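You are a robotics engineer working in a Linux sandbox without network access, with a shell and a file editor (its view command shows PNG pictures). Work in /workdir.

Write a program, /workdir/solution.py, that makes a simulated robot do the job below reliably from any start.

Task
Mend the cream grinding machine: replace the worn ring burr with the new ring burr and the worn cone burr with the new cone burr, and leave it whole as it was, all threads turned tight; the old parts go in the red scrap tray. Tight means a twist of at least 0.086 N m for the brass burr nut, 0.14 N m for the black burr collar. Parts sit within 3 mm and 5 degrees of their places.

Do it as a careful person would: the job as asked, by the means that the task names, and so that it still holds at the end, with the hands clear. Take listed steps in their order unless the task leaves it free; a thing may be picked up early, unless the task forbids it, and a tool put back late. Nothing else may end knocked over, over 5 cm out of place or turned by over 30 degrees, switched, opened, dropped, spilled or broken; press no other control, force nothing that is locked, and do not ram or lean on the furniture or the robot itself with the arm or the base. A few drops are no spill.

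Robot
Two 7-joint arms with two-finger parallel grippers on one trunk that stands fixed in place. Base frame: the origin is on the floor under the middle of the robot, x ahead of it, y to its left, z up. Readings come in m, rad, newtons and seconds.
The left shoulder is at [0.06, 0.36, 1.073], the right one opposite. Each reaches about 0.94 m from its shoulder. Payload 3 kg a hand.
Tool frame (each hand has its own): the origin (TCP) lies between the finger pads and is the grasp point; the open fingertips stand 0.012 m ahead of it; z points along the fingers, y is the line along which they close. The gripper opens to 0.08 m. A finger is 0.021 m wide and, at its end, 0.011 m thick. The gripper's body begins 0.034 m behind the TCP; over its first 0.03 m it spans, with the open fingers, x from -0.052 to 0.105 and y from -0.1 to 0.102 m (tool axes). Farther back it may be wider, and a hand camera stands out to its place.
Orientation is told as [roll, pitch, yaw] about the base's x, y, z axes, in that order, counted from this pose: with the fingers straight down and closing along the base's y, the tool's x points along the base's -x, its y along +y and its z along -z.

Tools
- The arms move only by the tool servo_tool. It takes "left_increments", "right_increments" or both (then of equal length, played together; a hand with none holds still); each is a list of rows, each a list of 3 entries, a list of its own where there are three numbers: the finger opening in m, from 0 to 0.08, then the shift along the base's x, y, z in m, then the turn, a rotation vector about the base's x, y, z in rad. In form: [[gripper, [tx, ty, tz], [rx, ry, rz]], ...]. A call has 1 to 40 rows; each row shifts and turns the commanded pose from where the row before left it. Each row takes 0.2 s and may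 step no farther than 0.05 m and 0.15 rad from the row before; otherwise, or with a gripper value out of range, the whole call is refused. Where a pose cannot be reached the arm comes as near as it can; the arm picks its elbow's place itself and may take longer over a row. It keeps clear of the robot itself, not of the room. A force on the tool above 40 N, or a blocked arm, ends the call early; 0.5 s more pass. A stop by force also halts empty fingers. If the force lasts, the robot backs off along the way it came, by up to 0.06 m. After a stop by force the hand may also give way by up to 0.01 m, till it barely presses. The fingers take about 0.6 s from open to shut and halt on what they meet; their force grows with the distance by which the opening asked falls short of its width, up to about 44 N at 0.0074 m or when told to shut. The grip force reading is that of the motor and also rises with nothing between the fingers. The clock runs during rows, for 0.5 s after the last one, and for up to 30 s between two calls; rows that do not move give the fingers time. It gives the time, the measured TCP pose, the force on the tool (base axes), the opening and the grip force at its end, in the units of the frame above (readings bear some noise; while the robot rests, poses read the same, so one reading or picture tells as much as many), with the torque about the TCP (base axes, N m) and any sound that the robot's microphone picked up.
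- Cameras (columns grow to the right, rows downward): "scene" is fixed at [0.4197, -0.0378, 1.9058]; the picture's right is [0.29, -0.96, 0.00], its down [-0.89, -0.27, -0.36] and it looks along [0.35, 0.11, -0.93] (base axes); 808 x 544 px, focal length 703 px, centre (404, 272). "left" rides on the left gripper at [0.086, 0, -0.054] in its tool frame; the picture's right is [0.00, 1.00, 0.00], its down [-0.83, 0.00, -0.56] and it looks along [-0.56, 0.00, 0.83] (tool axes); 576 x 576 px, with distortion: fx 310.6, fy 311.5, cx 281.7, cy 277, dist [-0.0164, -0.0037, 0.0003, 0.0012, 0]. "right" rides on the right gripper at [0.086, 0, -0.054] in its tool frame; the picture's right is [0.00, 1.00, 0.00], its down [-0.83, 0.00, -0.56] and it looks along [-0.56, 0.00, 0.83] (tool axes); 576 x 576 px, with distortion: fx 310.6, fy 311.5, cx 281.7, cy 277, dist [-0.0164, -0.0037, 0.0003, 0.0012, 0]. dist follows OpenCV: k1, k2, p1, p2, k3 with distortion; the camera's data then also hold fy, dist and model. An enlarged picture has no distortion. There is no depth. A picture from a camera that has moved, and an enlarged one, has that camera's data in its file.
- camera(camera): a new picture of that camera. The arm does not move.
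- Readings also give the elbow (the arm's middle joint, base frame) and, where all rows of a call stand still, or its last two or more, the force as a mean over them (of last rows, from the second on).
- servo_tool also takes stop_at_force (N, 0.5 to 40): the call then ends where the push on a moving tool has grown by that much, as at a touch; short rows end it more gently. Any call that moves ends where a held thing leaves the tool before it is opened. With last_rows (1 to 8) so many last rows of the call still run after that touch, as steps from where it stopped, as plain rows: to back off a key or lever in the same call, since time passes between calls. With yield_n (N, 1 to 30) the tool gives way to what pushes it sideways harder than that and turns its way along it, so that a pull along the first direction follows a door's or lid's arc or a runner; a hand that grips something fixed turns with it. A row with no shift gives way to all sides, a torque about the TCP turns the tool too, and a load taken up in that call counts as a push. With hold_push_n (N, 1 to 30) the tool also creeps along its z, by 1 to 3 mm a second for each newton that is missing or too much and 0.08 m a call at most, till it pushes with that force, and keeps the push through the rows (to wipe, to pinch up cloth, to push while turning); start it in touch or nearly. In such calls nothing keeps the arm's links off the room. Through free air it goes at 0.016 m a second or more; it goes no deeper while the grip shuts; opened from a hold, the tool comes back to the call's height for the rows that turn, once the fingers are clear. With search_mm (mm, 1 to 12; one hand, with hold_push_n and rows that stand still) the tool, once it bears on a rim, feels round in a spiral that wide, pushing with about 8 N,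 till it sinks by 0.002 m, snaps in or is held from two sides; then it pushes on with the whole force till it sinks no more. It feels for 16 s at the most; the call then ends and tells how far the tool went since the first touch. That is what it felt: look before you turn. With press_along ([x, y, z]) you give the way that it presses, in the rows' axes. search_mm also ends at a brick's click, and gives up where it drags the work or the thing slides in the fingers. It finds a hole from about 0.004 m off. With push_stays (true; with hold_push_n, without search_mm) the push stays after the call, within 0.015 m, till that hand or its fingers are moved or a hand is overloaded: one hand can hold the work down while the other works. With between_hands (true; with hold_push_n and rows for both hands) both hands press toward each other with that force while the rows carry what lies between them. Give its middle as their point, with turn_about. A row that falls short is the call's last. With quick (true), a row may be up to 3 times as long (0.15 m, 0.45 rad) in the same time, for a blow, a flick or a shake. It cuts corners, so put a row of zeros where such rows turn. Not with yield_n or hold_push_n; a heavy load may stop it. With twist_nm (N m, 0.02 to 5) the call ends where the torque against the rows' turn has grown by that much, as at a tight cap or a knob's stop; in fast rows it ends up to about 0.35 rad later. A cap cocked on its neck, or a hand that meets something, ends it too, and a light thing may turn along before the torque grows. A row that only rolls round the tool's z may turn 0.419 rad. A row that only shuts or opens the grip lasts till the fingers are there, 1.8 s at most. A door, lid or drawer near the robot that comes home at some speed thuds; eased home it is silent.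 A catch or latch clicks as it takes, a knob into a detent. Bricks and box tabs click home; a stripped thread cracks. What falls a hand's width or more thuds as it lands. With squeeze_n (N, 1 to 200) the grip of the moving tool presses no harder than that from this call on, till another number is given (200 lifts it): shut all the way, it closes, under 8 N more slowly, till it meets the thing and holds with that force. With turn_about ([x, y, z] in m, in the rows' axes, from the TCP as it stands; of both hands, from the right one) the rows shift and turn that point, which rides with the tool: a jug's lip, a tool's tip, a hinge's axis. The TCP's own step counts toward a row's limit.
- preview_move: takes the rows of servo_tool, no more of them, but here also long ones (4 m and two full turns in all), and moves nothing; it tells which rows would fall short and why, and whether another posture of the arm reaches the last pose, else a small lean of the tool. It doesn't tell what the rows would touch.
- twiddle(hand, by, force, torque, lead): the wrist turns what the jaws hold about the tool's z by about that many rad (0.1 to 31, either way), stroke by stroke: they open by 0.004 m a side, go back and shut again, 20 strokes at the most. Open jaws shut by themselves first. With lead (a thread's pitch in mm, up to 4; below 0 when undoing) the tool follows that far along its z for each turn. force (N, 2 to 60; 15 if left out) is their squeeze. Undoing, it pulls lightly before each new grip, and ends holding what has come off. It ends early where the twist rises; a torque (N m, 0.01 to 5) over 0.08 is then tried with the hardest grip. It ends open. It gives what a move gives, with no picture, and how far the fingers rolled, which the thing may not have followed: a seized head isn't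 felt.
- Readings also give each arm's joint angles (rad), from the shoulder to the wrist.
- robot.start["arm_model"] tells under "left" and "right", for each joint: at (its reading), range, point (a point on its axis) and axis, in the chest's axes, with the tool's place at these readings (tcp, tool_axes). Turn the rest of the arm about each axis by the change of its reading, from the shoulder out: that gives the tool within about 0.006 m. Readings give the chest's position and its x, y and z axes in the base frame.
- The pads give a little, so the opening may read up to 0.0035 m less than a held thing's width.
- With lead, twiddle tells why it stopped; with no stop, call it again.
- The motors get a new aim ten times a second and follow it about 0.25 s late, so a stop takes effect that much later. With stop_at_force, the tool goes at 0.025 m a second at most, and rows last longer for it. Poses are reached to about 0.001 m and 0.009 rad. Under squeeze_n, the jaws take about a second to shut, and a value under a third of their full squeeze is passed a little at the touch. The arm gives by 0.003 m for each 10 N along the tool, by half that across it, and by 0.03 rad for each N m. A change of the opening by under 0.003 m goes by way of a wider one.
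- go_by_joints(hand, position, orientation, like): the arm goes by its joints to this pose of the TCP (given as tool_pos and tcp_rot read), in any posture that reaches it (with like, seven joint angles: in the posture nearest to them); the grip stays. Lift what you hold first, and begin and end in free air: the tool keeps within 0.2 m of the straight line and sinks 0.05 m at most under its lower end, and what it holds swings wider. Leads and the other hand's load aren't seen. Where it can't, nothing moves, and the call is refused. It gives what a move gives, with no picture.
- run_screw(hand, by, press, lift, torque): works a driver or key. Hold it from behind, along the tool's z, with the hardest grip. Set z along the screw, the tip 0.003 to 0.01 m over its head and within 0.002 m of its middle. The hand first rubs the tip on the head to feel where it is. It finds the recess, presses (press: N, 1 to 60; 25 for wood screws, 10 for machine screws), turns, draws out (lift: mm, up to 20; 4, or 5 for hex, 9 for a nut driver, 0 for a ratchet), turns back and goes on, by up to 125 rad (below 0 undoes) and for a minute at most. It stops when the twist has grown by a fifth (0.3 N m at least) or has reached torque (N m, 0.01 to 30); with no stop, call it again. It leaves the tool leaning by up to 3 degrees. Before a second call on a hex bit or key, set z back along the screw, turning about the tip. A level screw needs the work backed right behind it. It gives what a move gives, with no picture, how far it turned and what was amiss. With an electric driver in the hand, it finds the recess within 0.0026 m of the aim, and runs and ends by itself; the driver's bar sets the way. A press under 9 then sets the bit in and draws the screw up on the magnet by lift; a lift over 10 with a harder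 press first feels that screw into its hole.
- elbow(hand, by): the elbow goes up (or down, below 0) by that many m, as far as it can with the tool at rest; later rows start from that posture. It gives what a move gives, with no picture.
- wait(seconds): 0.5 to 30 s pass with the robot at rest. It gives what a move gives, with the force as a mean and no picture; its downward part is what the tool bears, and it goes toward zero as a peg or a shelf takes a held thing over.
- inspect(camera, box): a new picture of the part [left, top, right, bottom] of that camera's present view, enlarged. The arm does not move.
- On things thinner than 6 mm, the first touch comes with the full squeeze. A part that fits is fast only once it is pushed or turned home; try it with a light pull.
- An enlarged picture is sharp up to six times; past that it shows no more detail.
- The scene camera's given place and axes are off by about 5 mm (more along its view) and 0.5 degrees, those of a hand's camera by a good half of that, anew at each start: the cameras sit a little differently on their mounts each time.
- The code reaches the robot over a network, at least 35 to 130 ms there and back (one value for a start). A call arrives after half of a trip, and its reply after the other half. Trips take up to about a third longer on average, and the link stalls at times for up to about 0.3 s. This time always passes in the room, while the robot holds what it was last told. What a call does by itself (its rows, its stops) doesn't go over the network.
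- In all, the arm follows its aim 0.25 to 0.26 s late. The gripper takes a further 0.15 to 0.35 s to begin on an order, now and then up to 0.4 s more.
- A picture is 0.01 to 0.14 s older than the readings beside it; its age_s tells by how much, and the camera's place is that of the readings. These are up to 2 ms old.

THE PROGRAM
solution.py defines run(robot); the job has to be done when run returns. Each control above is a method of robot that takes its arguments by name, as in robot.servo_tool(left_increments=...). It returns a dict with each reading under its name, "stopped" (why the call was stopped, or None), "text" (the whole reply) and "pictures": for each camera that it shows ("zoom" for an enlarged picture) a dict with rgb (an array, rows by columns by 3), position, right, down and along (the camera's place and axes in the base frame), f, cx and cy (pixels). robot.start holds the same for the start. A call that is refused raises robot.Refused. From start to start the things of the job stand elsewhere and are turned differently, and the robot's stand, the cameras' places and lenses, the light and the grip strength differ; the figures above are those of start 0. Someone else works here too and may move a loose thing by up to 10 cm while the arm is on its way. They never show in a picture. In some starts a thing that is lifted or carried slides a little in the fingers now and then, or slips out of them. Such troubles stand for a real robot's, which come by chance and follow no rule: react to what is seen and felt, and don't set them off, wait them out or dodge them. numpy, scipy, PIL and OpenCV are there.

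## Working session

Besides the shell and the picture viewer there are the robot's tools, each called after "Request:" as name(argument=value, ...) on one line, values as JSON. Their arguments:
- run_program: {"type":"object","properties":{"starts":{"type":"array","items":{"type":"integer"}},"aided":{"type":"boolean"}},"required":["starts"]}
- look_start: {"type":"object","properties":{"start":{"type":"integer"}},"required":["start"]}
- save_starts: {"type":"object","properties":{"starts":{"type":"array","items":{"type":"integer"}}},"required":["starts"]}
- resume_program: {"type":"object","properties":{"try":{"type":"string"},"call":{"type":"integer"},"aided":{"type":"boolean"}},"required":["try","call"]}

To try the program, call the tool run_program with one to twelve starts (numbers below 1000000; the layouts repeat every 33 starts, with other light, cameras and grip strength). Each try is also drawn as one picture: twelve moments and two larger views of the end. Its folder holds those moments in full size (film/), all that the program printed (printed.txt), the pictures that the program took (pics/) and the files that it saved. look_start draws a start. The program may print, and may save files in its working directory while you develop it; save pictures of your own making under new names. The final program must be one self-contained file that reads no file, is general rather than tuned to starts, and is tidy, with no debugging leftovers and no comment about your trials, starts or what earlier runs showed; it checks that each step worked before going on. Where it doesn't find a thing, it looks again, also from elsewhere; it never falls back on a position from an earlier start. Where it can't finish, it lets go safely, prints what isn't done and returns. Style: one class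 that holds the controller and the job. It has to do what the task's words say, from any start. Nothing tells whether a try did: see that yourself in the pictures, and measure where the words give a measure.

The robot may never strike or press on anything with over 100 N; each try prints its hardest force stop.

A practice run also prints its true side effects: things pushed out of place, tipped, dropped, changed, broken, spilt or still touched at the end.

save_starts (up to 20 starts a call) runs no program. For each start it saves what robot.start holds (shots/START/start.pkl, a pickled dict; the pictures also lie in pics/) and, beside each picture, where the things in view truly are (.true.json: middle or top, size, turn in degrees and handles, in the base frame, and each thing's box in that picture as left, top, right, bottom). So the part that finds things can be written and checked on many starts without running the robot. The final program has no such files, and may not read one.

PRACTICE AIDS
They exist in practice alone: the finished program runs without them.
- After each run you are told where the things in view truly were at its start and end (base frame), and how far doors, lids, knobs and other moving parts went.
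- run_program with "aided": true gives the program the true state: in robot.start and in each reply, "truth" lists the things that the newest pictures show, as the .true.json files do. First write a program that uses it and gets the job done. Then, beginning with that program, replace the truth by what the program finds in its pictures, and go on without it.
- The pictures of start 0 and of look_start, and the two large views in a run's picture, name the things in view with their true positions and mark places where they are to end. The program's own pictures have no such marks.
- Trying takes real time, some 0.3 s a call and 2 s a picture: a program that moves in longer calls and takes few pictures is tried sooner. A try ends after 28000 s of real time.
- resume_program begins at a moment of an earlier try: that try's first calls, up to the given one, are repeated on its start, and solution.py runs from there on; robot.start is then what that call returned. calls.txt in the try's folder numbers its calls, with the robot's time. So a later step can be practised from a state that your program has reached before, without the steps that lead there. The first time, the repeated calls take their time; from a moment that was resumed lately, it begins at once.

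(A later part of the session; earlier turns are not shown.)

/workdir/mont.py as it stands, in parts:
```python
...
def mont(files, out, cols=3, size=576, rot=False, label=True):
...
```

Request:
run_program(starts=[3,8], aided=true)

```text
start 3: the program ran to its end; ended at 949 s after 579 calls; force stops 0; side effects: none; picture: runs/012_start3/film.png
truly, at the start (base frame, m): new cone burr middle [0.75, 0.104, 0.764], turned 14.0 degrees; new ring burr middle [0.692, 0.204, 0.764], turned -130.0 degrees; bean hopper middle [0.763, -0.04, 0.923], turned -90.0 degrees; black burr collar middle [0.763, -0.04, 0.885], turned -90.0 degrees; walnut hopper lid middle [0.763, -0.04, 0.955], turned -90.0 degrees; scrap top [0.858, -0.285, 0.756], turned -90.0 degrees
truly, at the end (base frame, m): new cone burr middle [0.763, -0.04, 0.879], turned 93.0 degrees; new ring burr middle [0.763, -0.04, 0.876], turned 163.0 degrees; bean hopper middle [0.763, -0.04, 0.923], turned -90.0 degrees; brass burr nut middle [0.763, -0.04, 0.899], turned 177.0 degrees; black burr collar middle [0.763, -0.04, 0.885], turned 112.0 degrees; walnut hopper lid middle [0.763, -0.04, 0.955], turned -90.0 degrees; worn ring burr middle [0.849, -0.294, 0.768], turned -107.0 degrees; worn cone burr middle [0.85, -0.244, 0.768], turned -21.0 degrees; scrap top [0.858, -0.285, 0.756], turned -90.0 degrees
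4 932.2 fit>go r n13 p[0.7622, -0.0395, 0.9693] e[-0.8, 0.5, -0.7] r[0.0, -0.002, 0.433] F[0.21, 0.34, -0.49] T-0.01 w0.0574 g24.7  
  #565 PIC 69 right held hopper [('bean hopper', [0.763, -0.039, 0.956], 0.925, 0, -90.0), ('walnut hopper lid', [0.763, -0.039, 0.988], 0.981, 0, -90.0)]
  #566 PIC 70 right under hopper [('bean hopper', [0.763, -0.039, 0.956], 0.925, 0, -90.0), ('walnut hopper lid', [0.763, -0.039, 0.988], 0.981, 0, -90.0)]
  #567 933.4 fit>home_in r n3 p[0.7627, -0.039, 0.9532] e[-0.3, 1.0, -0.8] r[0.0, -0.002, 0.433] F[0.51, 0.0, -0.35] T0.01 w0.0574 g25.3  
  #568 934.3 fit>home_in r n2 p[0.7634, -0.0399, 0.9542] e[0.2, 0.9, -0.4] r[0.0, -0.002, 0.433] F[-0.1, -0.5, -0.3] T0.0 w0.0574 g24.5  
  #569 935.3 fit>home_in r n2 p[0.7634, -0.0399, 0.954] e[0.4, 1.0, -0.5] r[0.0, -0.001, 0.424] F[-0.7, 0.4, -0.2] T-0.01 w0.0574 g24.2  
  #570 936.2 fit>home_in r n2 p[0.7634, -0.0399, 0.954] e[0.6, 1.0, -0.5] r[0.0, -0.001, 0.424] F[0.0, 0.4, 0.0] T-0.03 w0.0574 g24.3  
  #571 937.1 fit>home_in r n2 p[0.762, -0.0404, 0.9541] e[-0.6, 0.6, -0.4] r[0.0, 0.004, 0.431] F[0.2, -0.2, -0.2] T-0.04 w0.0574 g24.6  
  #572 939.6 fit>feel r n10 p[0.7627, -0.0406, 0.9361] e[0.1, 0.4, 5.6] r[0.0, 0.004, 0.431] F[-0.3, 0.0, 0.4] T-0.05 w0.0574 g24.8 {'stop_at_force': 4.0} stopped in row 9 (right hand): the force on the tool changed by as much as was asked; the commanded pose now l
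hopper: stopped 1.1 mm short
  #573 940.7 fit>release>set_fingers r n1 p[0.7627, -0.0406, 0.9361] e[0.1, 0.4, 0.0] r[0.0, 0.004, 0.431] F[-0.08, -0.06, -0.01] T0.0 w0.0694 g0.1  
  #574 942.2 fit r n5 p[0.7624, -0.0401, 0.9915] e[-0.2, 0.9, 0.4] r[0.0, 0.004, 0.431] F[-0.3, 0.2, -0.6] T-0.01 w0.0694 g0.1  
  #575 943.4 find>look_at_machine>set_fingers r n1 p[0.7624, -0.0401, 0.9916] e[-0.2, 0.9, 0.5] r[0.0, 0.004, 0.431] F[-0.03, -0.28, -0.05] T0.0 w0.0803 g0.0  
  #576 944.5 find>look_at_machine>go r n3 p[0.7635, -0.0402, 1.0022] e[0.5, -0.2, 0.2] r[0.0, 0.004, 0.431] F[0.34, -0.24, 0.08] T0.03 w0.0803 g0.0  
  #577 PIC 71 right machine hopper [('bean hopper', [0.763, -0.04, 0.923], 0.892, 0, -90.0), ('walnut hopper lid', [0.763, -0.04, 0.955], 0.948, 0, -90.0)]
done
  #578 945.5 _run_module_as_main>_run_code>go l n2 p[0.4771, 0.4029, 1.1044] e[-2.9, 3.2, 1.2] r[0.0, 0.0, -0.005] F[0.04, 0.01, 0.02] T0.04 w0.0572 g0.0  
  #579 948.7 _run_module_as_main>_run_code>go r n13 p[0.4791, -0.4008, 1.1033] e[-0.9, -0.5, 0.1] r[0.005, -0.002, 0.005] F[-0.33, -0.39, 0.02] T-0.01 w0.0803 g0.0

start 8: the program ran to its end; ended at 731 s after 442 calls; force stops 0; side effects: none; picture: runs/012_start8/film.png
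truly, at the start (base frame, m): new cone burr middle [0.606, 0.157, 0.764], turned -78.0 degrees; new ring burr middle [0.662, 0.211, 0.764], turned -3.0 degrees; bean hopper middle [0.713, 0.01, 0.923], turned -90.0 degrees; black burr collar middle [0.713, 0.01, 0.885], turned -90.0 degrees; walnut hopper lid middle [0.713, 0.01, 0.955], turned -90.0 degrees; scrap top [0.808, -0.235, 0.756], turned -90.0 degrees; cream grinding machine middle [0.695, 0.009, 0.826], turned -90.0 degrees; red scrap tray middle [0.808, -0.235, 0.765], turned -90.0 degrees; burr service board middle [0.733, 0.01, 0.746], turned -90.0 degrees
truly, at the end (base frame, m): new cone burr middle [0.714, 0.01, 0.879], turned -86.0 degrees; new ring burr middle [0.714, 0.01, 0.876], turned -15.0 degrees; bean hopper middle [0.714, 0.01, 0.923], turned -55.0 degrees; black burr collar middle [0.713, 0.01, 0.885], turned 116.0 degrees; walnut hopper lid middle [0.714, 0.01, 0.955], turned -55.0 degrees; worn ring burr middle [0.809, -0.265, 0.768], turned 180.0 degrees; worn cone burr middle [0.808, -0.206, 0.768], turned -36.0 degrees; scrap top [0.808, -0.235, 0.756], turned -90.0 degrees
 n13 p[0.7122, 0.0076, 0.9716] e[-0.8, -2.4, 1.6] r[-0.002, 0.005, -0.499] F[0.39, 0.08, -0.94] T0.02 w0.0576 g27.4  
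  #428 PIC 45 left held hopper [('bean hopper', [0.712, 0.008, 0.959], 0.928, 0, -55.0), ('walnut hopper lid', [0.712, 0.008, 0.991], 0.984, 0, -55.0)]
  #429 PIC 46 left under hopper [('bean hopper', [0.712, 0.008, 0.959], 0.928, 0, -55.0), ('walnut hopper lid', [0.712, 0.008, 0.991], 0.984, 0, -55.0)]
  #430 714.4 fit>home_in l n3 p[0.7128, 0.0081, 0.955] e[-0.2, -1.9, 1.0] r[-0.002, 0.005, -0.499] F[0.17, -0.04, -0.57] T0.01 w0.0576 g27.0  
  #431 715.4 fit>home_in l n2 p[0.7133, 0.0088, 0.954] e[0.1, -2.7, 0.8] r[0.007, 0.003, -0.49] F[0.4, -0.3, -0.6] T0.03 w0.0576 g27.0  
  #432 716.3 fit>home_in l n2 p[0.7125, 0.0101, 0.9543] e[-0.5, -2.1, 1.1] r[-0.003, -0.003, -0.49] F[0.1, 0.5, -0.1] T0.02 w0.0576 g26.6  
  #433 717.3 fit>home_in l n2 p[0.7126, 0.0101, 0.9543] e[-0.7, -2.1, 1.3] r[-0.003, -0.003, -0.49] F[1.1, 0.1, 0.2] T0.02 w0.0576 g26.8  
  #434 718.3 fit>home_in l n2 p[0.7134, 0.0089, 0.9544] e[-0.1, -3.2, 1.5] r[-0.002, 0.005, -0.499] F[0.6, -0.2, -1.7] T-0.03 w0.0576 g26.7  
  #435 720.9 fit>feel l n10 p[0.7143, 0.0098, 0.9357] e[0.8, -2.3, 6.8] r[-0.002, 0.005, -0.499] F[-0.4, 0.2, 0.2] T0.01 w0.0576 g26.8 {'stop_at_force': 4.0} stopped in row 10 (left hand): the force on the tool changed by as much as was asked; the commanded pose now l
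hopper: stopped 0.7 mm short
  #436 722.4 fit>release>set_fingers l n1 p[0.7143, 0.0098, 0.9357] e[0.8, -2.3, 0.0] r[-0.002, 0.005, -0.499] F[-0.07, -0.1, 0.17] T-0.02 w0.0697 g0.0  
  #437 724.1 fit l n5 p[0.7139, 0.0096, 0.9899] e[0.4, -2.5, -0.8] r[-0.002, 0.005, -0.499] F[-0.2, 0.7, 0.9] T-0.01 w0.0697 g0.0  
  #438 725.2 find>look_at_machine>set_fingers l n1 p[0.7138, 0.0096, 0.9899] e[0.3, -2.5, -0.8] r[0.007, 0.003, -0.499] F[-0.25, 0.09, 0.25] T0.0 w0.08 g0.1  
  #439 726.6 find>look_at_machine>go l n3 p[0.7142, 0.0075, 1.0004] e[1.2, -2.5, -1.6] r[-0.002, 0.005, -0.499] F[0.05, -0.28, 0.29] T0.01 w0.08 g0.0  
  #440 PIC 47 left machine hopper [('bean hopper', [0.714, 0.01, 0.923], 0.892, 0, -55.0), ('walnut hopper lid', [0.714, 0.01, 0.955], 0.948, 0, -55.0)]
done
  #441 729.8 _run_module_as_main>_run_code>go l n13 p[0.4821, 0.3966, 1.1015] e[2.0, -3.5, -1.4] r[0.004, 0.002, -0.005] F[-0.56, 0.87, -0.24] T0.01 w0.08 g0.0  
  #442 730.8 _run_module_as_main>_run_code>go r n2 p[0.4803, -0.3989, 1.1027] e[0.2, 1.0, -0.2] r[0.002, -0.002, 0.003] F[-0.1, 0.0, 0.04] T-0.02 w0.0797 g0.1
```

```bash
cd /workdir && ls -la --time-style=full-iso runs/012_start3 runs/012_start8; ls -la --time-style=full-iso runs/012_start3/pics | sed -n '4,8p;$p'; ls -la --time-style=full-iso runs/012_start8/pics | sed -n '4,8p;$p'; grep -v "^  #" runs/012_start3/printed.txt; grep -v "^  #" runs/012_start8/printed.txt
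```

```text
runs/012_start3:
total 1796
drwxr-xr-x  4 agent agent    4096 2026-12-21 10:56:14.469217383 +0000 .
drwxr-xr-x 13 agent agent    4096 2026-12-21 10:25:54.193174190 +0000 ..
-rw-r--r--  1 agent agent   12918 1970-01-01 00:00:00.000000000 +0000 calls.txt
drwxr-xr-x  2 agent agent    4096 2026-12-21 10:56:14.401217381 +0000 film
-rw-r--r--  1 agent agent 1513631 1970-01-01 00:00:00.000000000 +0000 film.png
-rw-r--r--  1 agent agent  149395 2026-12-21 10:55:08.265215812 +0000 index.jsonl
drwxr-xr-x  2 agent agent    4096 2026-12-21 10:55:08.236584637 +0000 pics
-rw-r--r--  1 agent agent   88776 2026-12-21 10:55:13.716996750 +0000 printed.txt
-rw-r--r--  1 agent agent   39333 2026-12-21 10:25:54.201973138 +0000 solution.py

runs/012_start8:
total 1816
drwxr-xr-x  4 agent agent    4096 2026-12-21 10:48:06.109205794 +0000 .
drwxr-xr-x 13 agent agent    4096 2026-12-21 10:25:54.193174190 +0000 ..
-rw-r--r--  1 agent agent    9842 1970-01-01 00:00:00.000000000 +0000 calls.txt
drwxr-xr-x  2 agent agent    4096 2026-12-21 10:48:06.037205793 +0000 film
-rw-r--r--  1 agent agent 1612482 1970-01-01 00:00:00.000000000 +0000 film.png
-rw-r--r--  1 agent agent   97065 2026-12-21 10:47:12.913204532 +0000 index.jsonl
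drwxr-xr-x  2 agent agent    4096 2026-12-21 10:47:12.896568971 +0000 pics
-rw-r--r--  1 agent agent   67939 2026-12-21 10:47:18.601204667 +0000 printed.txt
-rw-r--r--  1 agent agent   39333 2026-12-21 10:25:54.074639512 +0000 solution.py
-rw-r--r-- 1 agent agent    273 1970-01-01 00:00:00.000000000 +0000 000_left.json
-rw-r--r-- 1 agent agent 385251 1970-01-01 00:00:00.000000000 +0000 000_left.png
-rw-r--r-- 1 agent agent    272 1970-01-01 00:00:00.000000000 +0000 000_right.json
-rw-r--r-- 1 agent agent 398500 1970-01-01 00:00:00.000000000 +0000 000_right.png
-rw-r--r-- 1 agent agent    199 1970-01-01 00:00:00.000000000 +0000 000_scene.json
-rw-r--r-- 1 agent agent 363576 1970-01-01 00:00:00.000000000 +0000 633_zoom.png
-rw-r--r-- 1 agent agent    275 1970-01-01 00:00:00.000000000 +0000 000_left.json
-rw-r--r-- 1 agent agent 385456 1970-01-01 00:00:00.000000000 +0000 000_left.png
-rw-r--r-- 1 agent agent    275 1970-01-01 00:00:00.000000000 +0000 000_right.json
-rw-r--r-- 1 agent agent 407803 1970-01-01 00:00:00.000000000 +0000 000_right.png
-rw-r--r-- 1 agent agent    197 1970-01-01 00:00:00.000000000 +0000 000_scene.json
-rw-r--r-- 1 agent agent 378511 1970-01-01 00:00:00.000000000 +0000 489_zoom.png
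new cone: stopped 20.9 mm short
new cone: stopped 21.1 mm short
new cone: stopped 25.9 mm short
new cone: stopped 4.9 mm short
new cone: stopped 20.8 mm short
new cone: stopped 3.9 mm short
the new cone slipped out of the right hand
FOUND {'name': 'new cone burr', 'centre': [0.763, -0.04, 0.879], 'size': [0.032, 0.032, 0.024], 'yaw': 95.0, 'tilt': 0, 'foot_top_z': [0.867, 0.891]}
nut: stopped 0.3 mm short
nut: twist 0.095 N m
new ring: stopped -0.2 mm short
collar: stopped -1.1 mm short
collar: twist 0.240 N m
hopper: stopped 1.1 mm short
done
new cone: stopped 21.1 mm short
new cone: stopped 0.4 mm short
nut: stopped 0.8 mm short
nut: twist 0.102 N m
new ring: stopped 0.6 mm short
collar: stopped -1.3 mm short
collar: twist 0.203 N m
hopper: stopped 0.7 mm short
done
```

View /workdir/runs/012_start3/film.png

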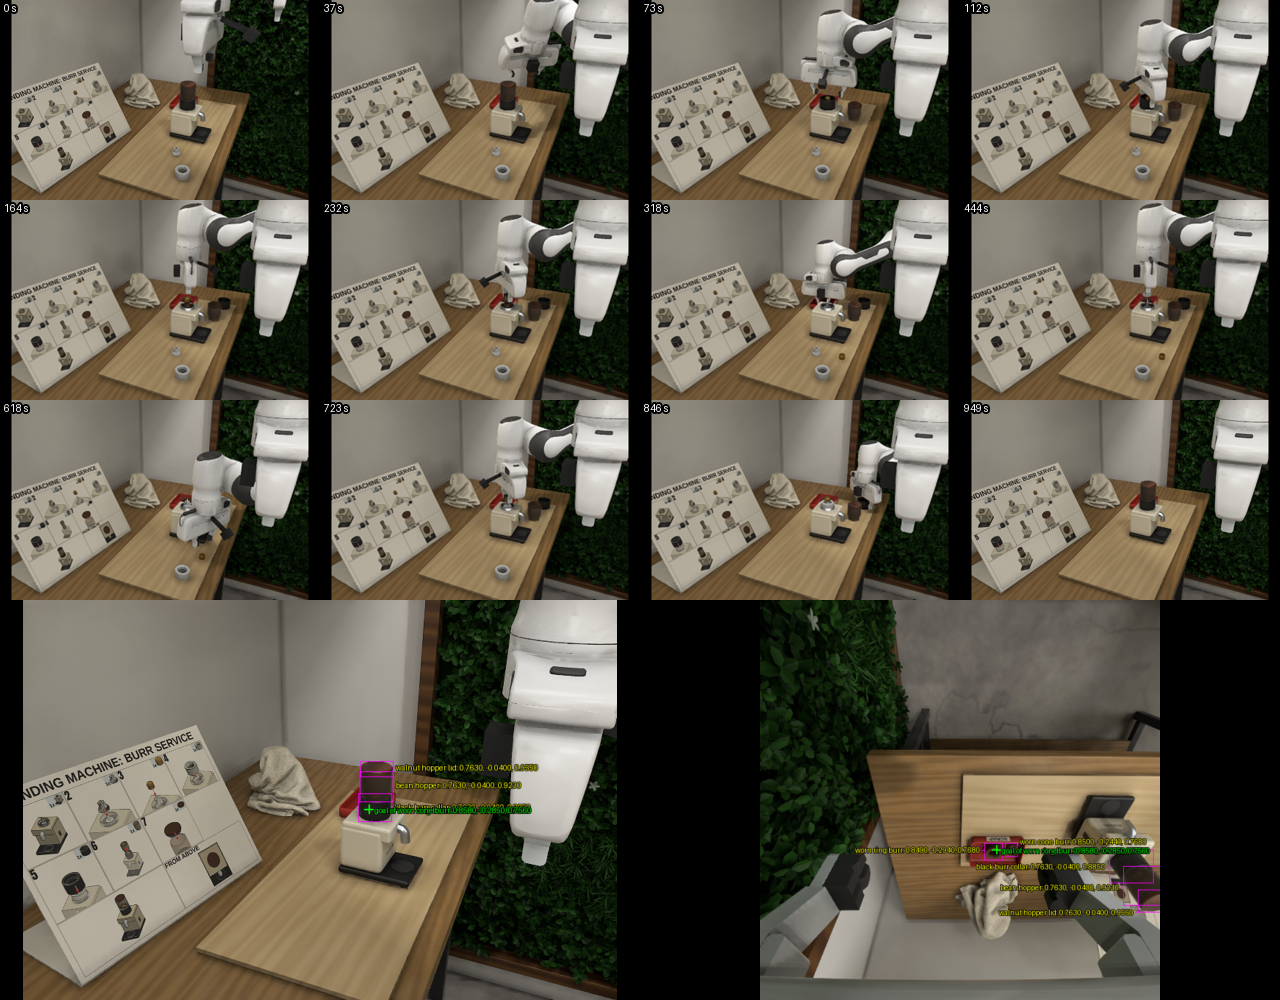

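```bash
cd /workdir && grep -n "cone" runs/012_start8/printed.txt | cut -c1-220; awk '/PIC 2[6-9] /,/nut: stopped/' runs/012_start8/printed.txt | cut -c1-250 | head -90
```

```text
169:  #169 PIC 22 right machine worn cone [('new cone burr', [0.606, 0.157, 0.764], 0.752, 0, -78.0), ('worn cone burr', [0.713, 0.01, 0.879], 0.867, 0, -90.0)]
183:  #183 PIC 23 right loose worn cone [('new cone burr', [0.606, 0.157, 0.764], 0.752, 0, -78.0), ('worn cone burr', [0.808, -0.206, 0.768], 0.756, 0, -36.0)]
187:  #187 PIC 24 left loose new cone [('new cone burr', [0.606, 0.157, 0.764], 0.752, 0, -78.0)]
196:  #196 PIC 25 left held new cone [('new cone burr', [0.714, 0.008, 0.93], 0.917, 1, -84.0)]
197:  #197 PIC 26 left under new cone [('new cone burr', [0.714, 0.008, 0.93], 0.917, 1, -84.0)]
204:new cone: stopped 21.1 mm short
210:  #209 PIC 27 left loose new cone [('new cone burr', [0.798, 0.161, 0.764], 0.752, 0, -31.0)]
213:  #212 PIC 28 left loose new cone [('new cone burr', [0.798, 0.161, 0.764], 0.752, 0, -31.0)]
222:  #221 PIC 29 left held new cone [('new cone burr', [0.713, 0.008, 0.932], 0.92, 0, -84.0)]
223:  #222 PIC 30 left under new cone [('new cone burr', [0.714, 0.008, 0.932], 0.92, 0, -84.0)]
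229:new cone: stopped 0.4 mm short
234:  #232 PIC 31 left machine new cone [('new cone burr', [0.713, 0.01, 0.879], 0.867, 0, -84.0)]
  #197 PIC 26 left under new cone [('new cone burr', [0.714, 0.008, 0.93], 0.917, 1, -84.0)]
  #198 351.7 fit>home_in l n3 p[0.7139, 0.0085, 0.9279] e[0.9, -1.5, -2.1] r[-0.003, 0.005, -0.487] F[0.04, -0.13, -0.43] T-0.01 w0.0195 g25.5  
  #199 352.7 fit>home_in l n2 p[0.7128, 0.0096, 0.9294] e[0.5, -1.6, -2.3] r[0.0, 0.0, -0.492] F[0.5, 0.5, -0.8] T-0.01 w0.0195 g25.6  
  #200 353.6 fit>home_in l n2 p[0.7129, 0.0094, 0.9297] e[0.5, -2.0, -2.3] r[0.0, 0.0, -0.492] F[0.2, 0.0, 0.9] T0.02 w0.0195 g26.3  
  #201 354.6 fit>home_in l n2 p[0.7135, 0.0104, 0.9307] e[1.0, -1.4, -1.5] r[0.0, 0.0, -0.492] F[0.7, 0.1, -0.9] T0.02 w0.0195 g26.5  
  #202 355.6 fit>home_in l n2 p[0.7134, 0.0104, 0.9306] e[1.2, -1.2, -1.3] r[0.0, 0.0, -0.492] F[-0.4, -0.1, 0.4] T0.01 w0.0195 g26.2  
  #203 358.1 fit>feel l n18 p[0.7134, 0.0099, 0.9141] e[1.2, -1.7, 24.2] r[0.0, 0.0, -0.492] F[-0.7, 0.5, -0.3] T-0.01 w0.0195 g25.9 {'stop_at_force': 4.0} stopped in row 10 (left hand): the force on the tool changed by as much as was asked; the comm
new cone: stopped 21.1 mm short
  #204 359.9 fit>feel l n6 p[0.714, 0.0094, 0.9438] e[1.8, -2.2, 0.8] r[0.0, -0.001, -0.492] F[-0.5, -1.2, -1.1] T0.01 w0.0195 g25.9 {'stop_at_force': 15.0} 
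  #205 364.3 set_down>go l n15 p[0.7974, 0.1606, 0.8076] e[1.4, -2.4, -0.4] r[-0.004, 0.003, 0.426] F[0.17, 0.2, -0.83] T0.03 w0.0194 g25.8  
  #206 367.3 set_down>feel l n17 p[0.7974, 0.1611, 0.7781] e[1.4, -1.9, 20.1] r[-0.004, 0.003, 0.427] F[-0.4, -0.2, 1.3] T-0.03 w0.0193 g25.8 {'stop_at_force': 3.0} stopped in row 12 (left hand): the force on the tool changed by as much as was asked;
  #207 368.4 set_down>release>set_fingers l n1 p[0.7974, 0.1611, 0.7781] e[1.4, -1.9, 0.0] r[-0.004, 0.003, 0.427] F[0.32, -0.1, -0.03] T0.0 w0.0316 g0.1  
  #208 370.0 set_down l n5 p[0.7975, 0.1625, 0.8378] e[1.5, -0.5, -0.3] r[-0.004, 0.003, 0.427] F[0.13, -0.12, 0.31] T0.04 w0.0316 g0.0  
  #209 PIC 27 left loose new cone [('new cone burr', [0.798, 0.161, 0.764], 0.752, 0, -31.0)]
  #210 371.3 pick>set_fingers l n1 p[0.797, 0.1616, 0.8377] e[1.0, -1.4, -0.4] r[-0.004, 0.003, 0.427] F[-0.1, -0.14, 0.07] T0.02 w0.0504 g0.0  
  #211 372.5 pick>go l n3 p[0.7994, 0.1594, 0.8377] e[1.4, -1.6, -0.3] r[-0.004, 0.003, 0.427] F[0.09, 0.33, -0.18] T-0.01 w0.0504 g0.1  
  #212 PIC 28 left loose new cone [('new cone burr', [0.798, 0.161, 0.764], 0.752, 0, -31.0)]
  #213 374.2 pick>home_in l n5 p[0.7994, 0.1594, 0.8002] e[1.4, -1.6, 0.2] r[-0.002, 0.005, 0.427] F[0.19, -0.22, -0.08] T0.01 w0.0405 g0.1  
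  #214 375.2 pick>home_in l n2 p[0.7978, 0.1611, 0.7999] e[0.9, -1.2, 0.1] r[-0.002, 0.005, 0.419] F[0.0, 0.2, 0.7] T-0.01 w0.0405 g0.1  
  #215 376.5 pick>feel l n4 p[0.7991, 0.1613, 0.7791] e[2.2, -1.0, -0.7] r[-0.002, 0.005, 0.419] F[0.6, -1.3, -0.2] T0.03 w0.0405 g0.1 {'stop_at_force': 4.0} 
  #216 377.7 pick>home_in l n3 p[0.7999, 0.1593, 0.777] e[1.9, -1.7, -1.0] r[-0.002, 0.005, 0.419] F[0.11, -0.02, -0.15] T0.02 w0.0405 g0.1  
  #217 378.7 pick>home_in l n2 p[0.7985, 0.1607, 0.7782] e[2.0, -1.7, -0.6] r[-0.002, 0.006, 0.428] F[0.1, 0.7, 0.0] T0.0 w0.0405 g0.1  
  #218 380.3 pick>grip>set_fingers l n1 p[0.7984, 0.1604, 0.7784] e[1.9, -2.0, -0.4] r[0.0, -0.004, 0.428] F[-0.14, 0.18, 0.29] T0.0 w0.0193 g26.0 {'squeeze_n': 30} 
  #219 381.6 pick l n4 p[0.7968, 0.1598, 0.8082] e[0.3, -2.6, -0.6] r[0.0, -0.003, 0.426] F[0.5, -0.1, -0.1] T-0.01 w0.0193 g26.6  
  #220 385.3 fit>go l n14 p[0.7137, 0.0078, 0.9467] e[0.7, -2.2, 0.7] r[-0.002, 0.002, -0.491] F[-0.46, -0.52, -0.31] T-0.01 w0.0193 g26.6  
  #221 PIC 29 left held new cone [('new cone burr', [0.713, 0.008, 0.932], 0.92, 0, -84.0)]
  #222 PIC 30 left under new cone [('new cone burr', [0.714, 0.008, 0.932], 0.92, 0, -84.0)]
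  #223 386.7 fit>home_in l n3 p[0.7134, 0.0092, 0.9302] e[0.4, -0.8, 0.2] r[-0.002, 0.003, -0.491] F[0.03, -0.38, -0.62] T0.0 w0.0193 g27.0  
  #224 387.7 fit>home_in l n2 p[0.7134, 0.0091, 0.9304] e[0.7, -1.5, 0.6] r[-0.002, 0.002, -0.491] F[0.2, -0.5, -1.5] T0.0 w0.0193 g26.4  
  #225 388.6 fit>home_in l n2 p[0.7134, 0.0091, 0.9304] e[1.0, -2.1, 0.8] r[-0.002, 0.003, -0.491] F[0.1, 0.7, 0.1] T0.0 w0.0193 g26.6  
  #226 389.6 fit>home_in l n2 p[0.7131, 0.0103, 0.9294] e[0.9, -1.4, 0.0] r[-0.002, 0.002, -0.491] F[0.9, -0.1, -0.1] T-0.03 w0.0193 g26.5  
  #227 393.8 fit>feel l n18 p[0.7135, 0.0099, 0.8934] e[1.3, -1.8, 6.0] r[-0.002, 0.002, -0.491] F[-0.1, 0.3, 0.4] T-0.04 w0.0193 g26.7 {'stop_at_force': 4.0} stopped in row 18 (left hand): the force on the tool changed by as much as was asked; the c
new cone: stopped 0.4 mm short
  #228 395.3 fit>release>set_fingers l n1 p[0.7135, 0.0098, 0.8935] e[1.3, -1.9, 0.1] r[0.007, 0.0, -0.49] F[-0.21, -0.08, 0.16] T0.0 w0.0316 g0.0  
  #229 396.9 fit l n5 p[0.7145, 0.0099, 0.9485] e[2.3, -1.8, 0.1] r[0.005, 0.0, -0.49] F[-0.2, 0.1, 0.3] T0.0 w0.0316 g0.1  
  #230 398.2 find>look_at_machine>set_fingers l n1 p[0.7145, 0.0099, 0.9484] e[2.3, -1.8, 0.0] r[0.005, 0.0, -0.49] F[0.06, 0.23, -0.08] T0.04 w0.0799 g0.1  
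  #231 399.4 find>look_at_machine>go l n3 p[0.715, 0.0077, 0.9413] e[2.0, -2.3, -0.7] r[-0.002, 0.003, -0.491] F[-0.28, -0.04, 0.09] T-0.03 w0.0799 g0.0  
  #232 PIC 31 left machine new cone [('new cone burr', [0.713, 0.01, 0.879], 0.867, 0, -84.0)]
  #233 400.8 pick>set_fingers r n1 p[0.4791, -0.4001, 1.1034] e[-1.0, -0.2, 0.5] r[0.003, 0.002, -0.009] F[-0.05, -0.01, 0.2] T-0.01 w0.0505 g0.1  
  #234 404.0 pick>go>go l n13 p[0.4813, 0.3971, 1.106] e[1.2, -3.0, 3.1] r[0.0, 0.002, 0.002] F[-0.29, 0.83, -0.02] T-0.01 w0.0799 g0.1  
  #235 407.8 pick>go r n16 p[0.789, -0.1137, 0.8288] e[-1.0, 0.3, 2.0] r[0.0, 0.0, 1.824] F[0.2, 0.43, -0.03] T0.03 w0.0505 g0.1  
  #236 PIC 32 right loose nut [('brass burr nut', [0.79, -0.114, 0.76], 0.752, 0, 80.0), ('walnut hopper lid', [0.644, -0.154, 0.815], 0.808, 0, -84.0)]
  #237 409.5 pick>home_in r n5 p[0.7888, -0.1146, 0.7926] e[-1.2, -0.6, 0.6] r[0.0, 0.0, 1.824] F[0.24, 0.0, -0.09] T-0.02 w0.0402 g0.1  
  #238 410.4 pick>home_in r n2 p[0.7893, -0.114, 0.7924] e[-1.7, -0.5, 0.9] r[0.0, 0.0, 1.824] F[0.0, -0.4, -0.4] T0.0 w0.0402 g0.1  
  #239 412.0 pick>feel r n5 p[0.7896, -0.1142, 0.7695] e[-1.4, -0.7, 1.2] r[0.0, 0.0, 1.824] F[-0.2, -0.3, 0.2] T-0.02 w0.0402 g0.1 {'stop_at_force': 4.0} 
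  #240 413.2 pick>home_in r n3 p[0.7888, -0.1138, 0.7673] e[-1.2, 0.2, 0.5] r[0.0, 0.0, 1.824] F[-0.26, 0.17, 0.06] T-0.04 w0.0402 g0.0  
  #241 414.2 pick>home_in r n2 p[0.7895, -0.1143, 0.7674] e[-1.5, -0.1, 1.0] r[0.0, 0.0, 1.824] F[-1.0, 0.3, 0.1] T0.01 w0.0402 g0.2  
  #242 415.9 pick>grip>set_fingers r n1 p[0.7895, -0.1143, 0.7676] e[-1.5, -0.1, 1.2] r[0.0, 0.0, 1.824] F[-0.19, 0.08, 0.26] T0.0 w0.0201 g26.3 {'squeeze_n': 30} 
  #243 417.3 pick r n4 p[0.7898, -0.1141, 0.7968] e[-1.2, 0.1, 0.4] r[0.0, 0.0, 1.824] F[0.2, 0.1, 0.1] T0.01 w0.0201 g26.5  
  #244 421.5 fit>go r n17 p[0.7113, 0.0091, 0.9351] e[-1.7, -0.9, 0.3] r[0.0, -0.002, 0.51] F[-0.12, 0.06, -0.41] T0.01 w0.0201 g27.1  
  #245 PIC 33 right held nut [('brass burr nut', [0.711, 0.009, 0.928], 0.92, 0, 4.0), ('walnut hopper lid', [0.644, -0.154, 0.815], 0.808, 0, -84.0)]
  #246 PIC 34 right under nut [('brass burr nut', [0.711, 0.009, 0.928], 0.92, 0, 4.0), ('walnut hopper lid', [0.644, -0.154, 0.815], 0.808, 0, -84.0)]
  #247 425.2 fit>roll r n15 p[0.7118, 0.0093, 0.9361] e[-1.2, -0.7, 1.3] r[0.004, 0.002, -2.328] F[-0.2, 0.1, -0.2] T0.02 w0.0201 g26.6  
  #248 426.4 fit>home_in r n3 p[0.7117, 0.009, 0.9197] e[-1.3, -1.0, 0.9] r[0.002, 0.003, -2.33] F[0.15, 0.04, -0.44] T-0.02 w0.0201 g26.4  
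  #249 427.4 fit>home_in r n2 p[0.7124, 0.0101, 0.9187] e[-1.6, -0.7, 0.6] r[0.004, 0.004, -2.314] F[0.9, -0.4, 0.0] T0.01 w0.0201 g26.4  
  #250 428.4 fit>home_in r n2 p[0.7124, 0.0101, 0.9185] e[-2.0, -0.6, 0.4] r[0.003, -0.005, -2.314] F[-0.3, -0.3, 0.3] T0.02 w0.0201 g26.2  
  #251 429.4 fit>home_in r n2 p[0.7131, 0.0107, 0.9188] e[-1.7, -0.0, 0.5] r[-0.002, 0.0, -2.319] F[-0.2, -0.4, -0.5] T0.04 w0.0201 g26.9  
  #252 430.3 fit>home_in r n2 p[0.713, 0.0107, 0.9188] e[-1.7, 0.4, 0.5] r[-0.002, 0.0, -2.319] F[-0.5, -0.3, 0.5] T0.01 w0.0201 g26.4  
  #253 431.8 fit>feel r n5 p[0.7132, 0.0099, 0.9126] e[-1.5, -0.4, 6.3] r[-0.002, 0.0, -2.319] F[0.2, 0.1, -0.1] T0.03 w0.0201 g26.8 {'stop_at_force': 4.0} stopped in row 4 (right hand): the force on the tool changed by as much as was asked; the comm
nut: stopped 0.8 mm short
```

```bash
cd /workdir && grep -B3 -A1 "new cone: stopped" runs/012_start3/printed.txt | cut -c1-170; grep "held new cone" runs/012_start3/printed.txt | cut -c1-200; grep -B8 -A3 "slipped" runs/012_start3/printed.txt | cut -c1-330
```

```text
  #209 374.3 fit>home_in r n2 p[0.763, -0.0392, 0.9303] e[-0.4, 2.2, -0.3] r[0.002, -0.002, 0.419] F[-0.2, 0.7, 0.3] T0.04 w0.0201 g25.5  
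  #210 375.2 fit>home_in r n2 p[0.7633, -0.04, 0.9301] e[-0.1, 1.9, -0.3] r[0.002, 0.0, 0.427] F[0.0, 0.2, -1.2] T0.01 w0.0201 g25.5  
  #211 377.5 fit>feel r n18 p[0.7635, -0.04, 0.9139] e[0.1, 1.9, 25.5] r[0.002, 0.0, 0.427] F[0.3, -0.3, -1.2] T0.03 w0.0201 g25.5 {'stop_at_force': 4.0} stopped in row 9
new cone: stopped 20.9 mm short
  #212 379.3 fit>feel r n6 p[0.7624, -0.0399, 0.9438] e[-1.0, 2.0, 0.8] r[0.0, 0.0, 0.427] F[0.4, 0.2, -0.5] T0.01 w0.0201 g24.6 {'stop_at_force': 15.0} 
--
  #232 409.1 fit>home_in r n2 p[0.7634, -0.0398, 0.9304] e[-0.2, 2.5, -0.4] r[0.002, 0.005, 0.428] F[-0.4, -0.4, -0.3] T0.0 w0.0195 g25.1  
  #233 410.0 fit>home_in r n2 p[0.7633, -0.0398, 0.9304] e[0.0, 2.6, -0.2] r[0.002, 0.005, 0.428] F[-0.1, 0.3, -0.4] T0.0 w0.0195 g25.2  
  #234 412.5 fit>feel r n18 p[0.7633, -0.0407, 0.9141] e[-0.0, 1.7, 25.5] r[0.002, 0.007, 0.427] F[-0.3, -0.8, -0.1] T-0.01 w0.0195 g25.4 {'stop_at_force': 4.0} stopped i
new cone: stopped 21.1 mm short
  #235 414.2 fit>feel r n6 p[0.7637, -0.0414, 0.9426] e[0.4, 1.0, -0.4] r[0.002, 0.005, 0.428] F[-0.6, 1.1, -0.7] T-0.02 w0.0195 g25.1 {'stop_at_force': 15.0} 
--
  #259 447.7 fit>home_in r n2 p[0.7629, -0.041, 0.9294] e[-0.5, 1.5, -0.4] r[0.007, 0.0, 0.426] F[0.1, -0.7, -1.0] T0.0 w0.019 g23.3  
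  #260 448.6 fit>home_in r n2 p[0.7635, -0.0402, 0.9296] e[-0.0, 1.8, -0.5] r[-0.002, -0.001, 0.426] F[0.2, 1.1, -0.5] T-0.03 w0.019 g23.3  
  #261 450.7 fit>feel r n18 p[0.7633, -0.0398, 0.9189] e[-0.2, 2.2, 30.8] r[-0.002, -0.001, 0.426] F[0.1, -1.4, 0.2] T0.0 w0.019 g23.0 {'stop_at_force': 4.0} stopped in r
new cone: stopped 25.9 mm short
  #262 452.2 fit>feel r n5 p[0.7633, -0.0398, 0.9431] e[-0.2, 2.2, 0.1] r[-0.002, 0.0, 0.428] F[0.0, 0.4, -1.1] T-0.03 w0.019 g23.4 {'stop_at_force': 15.0} 
--
  #283 482.7 fit>home_in r n2 p[0.7642, -0.0397, 0.9305] e[-0.0, 3.2, 1.1] r[0.002, 0.002, 0.424] F[-0.1, 0.2, -0.6] T0.04 w0.0195 g25.0  
  #284 483.6 fit>home_in r n2 p[0.763, -0.0403, 0.9296] e[-0.4, 2.8, 0.5] r[-0.004, -0.004, 0.431] F[0.1, 0.1, -0.8] T-0.01 w0.0195 g24.9  
  #285 487.3 fit>feel r n18 p[0.7631, -0.0405, 0.8979] e[-0.3, 2.6, 10.8] r[-0.004, -0.004, 0.431] F[-0.1, 1.2, -0.4] T0.02 w0.0195 g25.2 {'stop_at_force': 4.0} stopped i
new cone: stopped 4.9 mm short
  #286 489.9 fit>feel r n10 p[0.7643, -0.0408, 0.9427] e[0.9, 2.3, -0.3] r[-0.004, -0.004, 0.431] F[-0.1, 0.4, 0.2] T-0.03 w0.0195 g24.9 {'stop_at_force': 15.0} 
--
  #306 520.1 fit>home_in r n3 p[0.7622, -0.0378, 0.9301] e[-0.8, 2.2, 0.1] r[-0.002, 0.004, 0.415] F[0.05, 0.06, -0.67] T0.0 w0.0192 g25.1  
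  #307 521.0 fit>home_in r n2 p[0.7628, -0.0397, 0.9299] e[-0.8, 2.1, 0.0] r[-0.002, 0.004, 0.424] F[0.1, 0.5, -0.2] T0.0 w0.0192 g25.1  
  #308 523.2 fit>feel r n18 p[0.7632, -0.0404, 0.9138] e[-0.4, 1.4, 25.9] r[0.0, 0.004, 0.424] F[-1.2, 0.9, -1.3] T0.0 w0.0192 g24.3 {'stop_at_force': 4.0} stopped in row
new cone: stopped 20.8 mm short
  #309 525.0 fit>feel r n6 p[0.7629, -0.0399, 0.9443] e[-0.7, 1.9, 1.3] r[0.0, -0.005, 0.424] F[0.6, -0.1, -1.2] T0.0 w0.0192 g25.1 {'stop_at_force': 15.0} 
--
  #331 558.0 fit>home_in r n2 p[0.7629, -0.0393, 0.9298] e[0.0, 2.5, -1.4] r[0.0, -0.003, 0.429] F[0.1, 0.5, 0.0] T0.04 w0.0195 g23.9  
  #332 559.1 fit>home_in r n2 p[0.7633, -0.0403, 0.9305] e[0.4, 1.9, -0.8] r[0.0, -0.003, 0.429] F[-0.3, -0.5, -0.4] T-0.02 w0.0195 g24.6  
  #333 563.0 fit>feel r n18 p[0.7628, -0.0403, 0.8969] e[-0.1, 1.9, 7.6] r[0.0, 0.0, 0.428] F[-0.5, -0.2, -0.7] T0.04 w0.0195 g24.4 {'stop_at_force': 4.0} stopped in row 
new cone: stopped 3.9 mm short
  #334 565.6 fit>feel r n10 p[0.7633, -0.0401, 0.9421] e[0.4, 2.1, -0.9] r[0.0, 0.0, 0.428] F[0.0, 0.5, 0.9] T-0.01 w0.0195 g24.5 {'stop_at_force': 15.0} 
  #206 PIC 27 right held new cone [('new cone burr', [0.763, -0.038, 0.932], 0.92, 0, 109.0)]
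  #229 PIC 31 right held new cone [('new cone burr', [0.763, -0.037, 0.93], 0.918, 1, 102.0)]
  #254 PIC 35 right held new cone [('new cone burr', [0.764, -0.036, 0.928], 0.916, 0, 100.0)]
  #279 PIC 39 right held new cone [('new cone burr', [0.762, -0.037, 0.934], 0.922, 0, 100.0)]
  #304 PIC 43 right held new cone [('new cone burr', [0.762, -0.037, 0.932], 0.92, 0, 99.0)]
  #326 PIC 47 right held new cone [('new cone burr', [0.764, -0.038, 0.93], 0.918, 0, 99.0)]
  #351 PIC 51 right held new cone [('new cone burr', [0.764, -0.037, 0.928], 0.915, 0, 99.0)]
  #351 PIC 51 right held new cone [('new cone burr', [0.764, -0.037, 0.928], 0.915, 0, 99.0)]
  #352 PIC 52 right under new cone [('new cone burr', [0.764, -0.037, 0.928], 0.916, 0, 99.0)]
  #353 594.4 fit>home_in r n3 p[0.7638, -0.0374, 0.9299] e[0.8, 2.6, -0.1] r[0.004, 0.002, 0.415] F[0.05, -0.24, -0.59] T0.02 w0.0189 g24.2  
  #354 595.3 fit>home_in r n2 p[0.7626, -0.0396, 0.9302] e[0.2, 2.5, 0.1] r[0.004, 0.002, 0.424] F[-0.7, -0.2, -0.7] T0.03 w0.0189 g24.0  
  #355 596.3 fit>home_in r n2 p[0.7631, -0.0405, 0.93] e[0.5, 1.8, 0.0] r[-0.005, 0.002, 0.424] F[0.0, -0.2, 0.4] T-0.04 w0.0189 g23.8  
  #356 597.2 fit>home_in r n2 p[0.7626, -0.0396, 0.9297] e[0.1, 2.4, -0.3] r[-0.005, 0.002, 0.433] F[-0.4, -0.4, 0.2] T-0.02 w0.0189 g24.3  
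  #357 598.2 fit>home_in r n2 p[0.7626, -0.0399, 0.9297] e[-0.1, 2.3, -0.4] r[0.004, -0.007, 0.433] F[0.6, -0.9, -0.5] T-0.02 w0.0189 g24.0  
  #358 601.5 fit>feel r n18 p[0.7631, -0.0403, 0.9029] e[0.4, 1.9, 14.8] r[0.002, -0.009, 0.433] F[-0.6, -0.2, 0.6] T0.02 w0.0056 g33.1 {'stop_at_force': 4.0} stopped in row 14 (right hand): the held thing left the tool; the commanded pose is now the measured one
the new cone slipped out of the right hand
  #359 602.8 find>set_fingers r n1 p[0.7631, -0.0403, 0.903] e[0.0, 0.0, 0.1] r[0.002, -0.009, 0.433] F[-0.12, 0.13, -0.16] T0.0 w0.0799 g0.1  
  #360 606.1 find>go>go r n14 p[0.4804, -0.4005, 1.1039] e[0.4, -0.2, 0.7] r[0.0, 0.0, 0.002] F[-0.79, -0.41, 0.13] T-0.01 w0.0799 g0.0  
  #361 609.2 find>go l n12 p[0.7152, 0.0897, 1.0624] e[-2.7, 3.6, 4.7] r[0.003, 0.304, 0.0] F[0.02, -0.21, 0.32] T-0.02 w0.0315 g0.0  
```

```bash
cd /workdir && cat > idx.py <<'E'
import json, glob, os, numpy as np, cv2
def load(run):
    recs=[json.loads(l) for l in open(f'{run}/index.jsonl')]
    files=sorted(f for f in glob.glob(f'{run}/pics/*.png') if not os.path.basename(f).startswith('000_'))
    files.sort(key=lambda f:int(os.path.basename(f).split('_')[0]))
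    assert len(files)>=len(recs)-1,(run,len(files),len(recs))
    for r,f in zip(recs,files): r['file']=f
    return [r for r in recs if 'file' in r]
if __name__=='__main__':
    import sys
    for r in load(sys.argv[1]): print(r['k'],r['call'],r['hand'],r['tag'],r['file'].split('/')[-1])
E
python3 idx.py runs/012_start8 | column -c 200; cat runs/012_start8/pics/489_zoom.json; head -c 900 runs/012_start8/index.jsonl
```

```text
{"position": [0.6396, 0.0492, 1.0544], "right": [0.4786, 0.878, -0.0011], "down": [0.7285, -0.3963, 0.5587], "along": [0.4901, -0.2683, -0.8294], "f": 707.8, "cx": 282.0, "cy": 321.4, "age_s": 0.043}{"k": 0, "call": 3, "tag": "survey", "where": "_run_code>survey>wide", "hand": "left", "kind": "left", "meta": {"position": [0.6158, 0.1799, 1.1328], "right": [0.0008, 1.0, 0.0002], "down": [0.9552, -0.0008, 0.2961], "along": [0.2961, -0.0001, -0.9552], "f": 310.6, "cx": 281.7, "cy": 277.0, "fy": 311.5, "dist": [-0.0164, -0.0037, 0.0003, 0.0012, 0.0], "model": "radial", "age_s": 0.043}, "truth": [{"name": "new cone burr", "centre": [0.606, 0.157, 0.764], "size": [0.032, 0.032, 0.024], "yaw": -78.0, "tilt": 0, "foot_top_z": [0.752, 0.776]}, {"name": "new ring burr", "centre": [0.662, 0.211, 0.764], "size": [0.046, 0.046, 0.024], "yaw": -3.0, "tilt": 0, "foot_top_z": [0.752, 0.776]}, {"name": "bean hopper", "centre": [0.713, 0.01, 0.923], "size": [0.058, 0.058, 0.062], "yaw": -90.0, "tilt": 0, "foot_top_z": [0.892, 0.954]}, {"name": "black burr collar", "centre": [0.713, 0.01, 0.885], "sizbash: column: command not found
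Exception ignored on flushing sys.stdout:
BrokenPipeError: [Errno 32] Broken pipe
```

```bash
cd /workdir && python3 idx.py runs/012_start8 | paste - - - | cut -c1-200; python3 - <<'E'
import idx, mont
r=idx.load('runs/012_start8'); r3=idx.load('runs/012_start3')
mont.mont([r[k]['file'] for k in (22,24,25,26,31,23)],'v/a.png',3,500,True)
E
```

```text
0 3 left survey 003_left.png	1 5 left calib 006_zoom.png	2 7 left calib 008_zoom.png
3 9 left calib 010_zoom.png	4 11 left calib 013_zoom.png	5 13 left calib 015_zoom.png
6 15 left calib 017_zoom.png	7 18 right survey 021_right.png	8 20 right calib 024_zoom.png
9 22 right calib 026_zoom.png	10 24 right calib 028_zoom.png	11 26 right calib 031_zoom.png
12 28 right calib 033_zoom.png	13 30 right calib 036_zoom.png	14 33 right machine hopper 039_zoom.png
15 49 right loose hopper 060_zoom.png	16 52 right machine collar 063_zoom.png	17 81 right loose collar 100_zoom.png
18 84 right machine worn ring 104_zoom.png	19 101 right loose worn ring 124_zoom.png	20 104 right machine nut 128_zoom.png
21 166 right loose nut 199_zoom.png	22 169 right machine worn cone 202_zoom.png	23 183 right loose worn cone 218_zoom.png
24 187 left loose new cone 222_zoom.png	25 196 left held new cone 232_zoom.png	26 197 left under new cone 233_zoom.png
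27 209 left loose new cone 246_zoom.png	28 212 left loose new cone 249_zoom.png	29 221 left held new cone 259_zoom.png
30 222 left under new cone 260_zoom.png	31 232 left machine new cone 270_zoom.png	32 236 right loose nut 275_zoom.png
33 245 right held nut 284_zoom.png	34 246 right under nut 285_zoom.png	35 339 right machine nut 384_zoom.png
36 343 left loose new ring 388_zoom.png	37 355 left held new ring 400_zoom.png	38 356 left under new ring 401_zoom.png
39 366 left machine new ring 412_zoom.png	40 370 right loose collar 416_zoom.png	41 379 right held collar 426_zoom.png
42 380 right under collar 427_zoom.png	43 415 right machine collar 463_zoom.png	44 419 left loose hopper 468_zoom.png
45 428 left held hopper 477_zoom.png	46 429 left under hopper 478_zoom.png	47 440 left machine hopper 489_zoom.png
```

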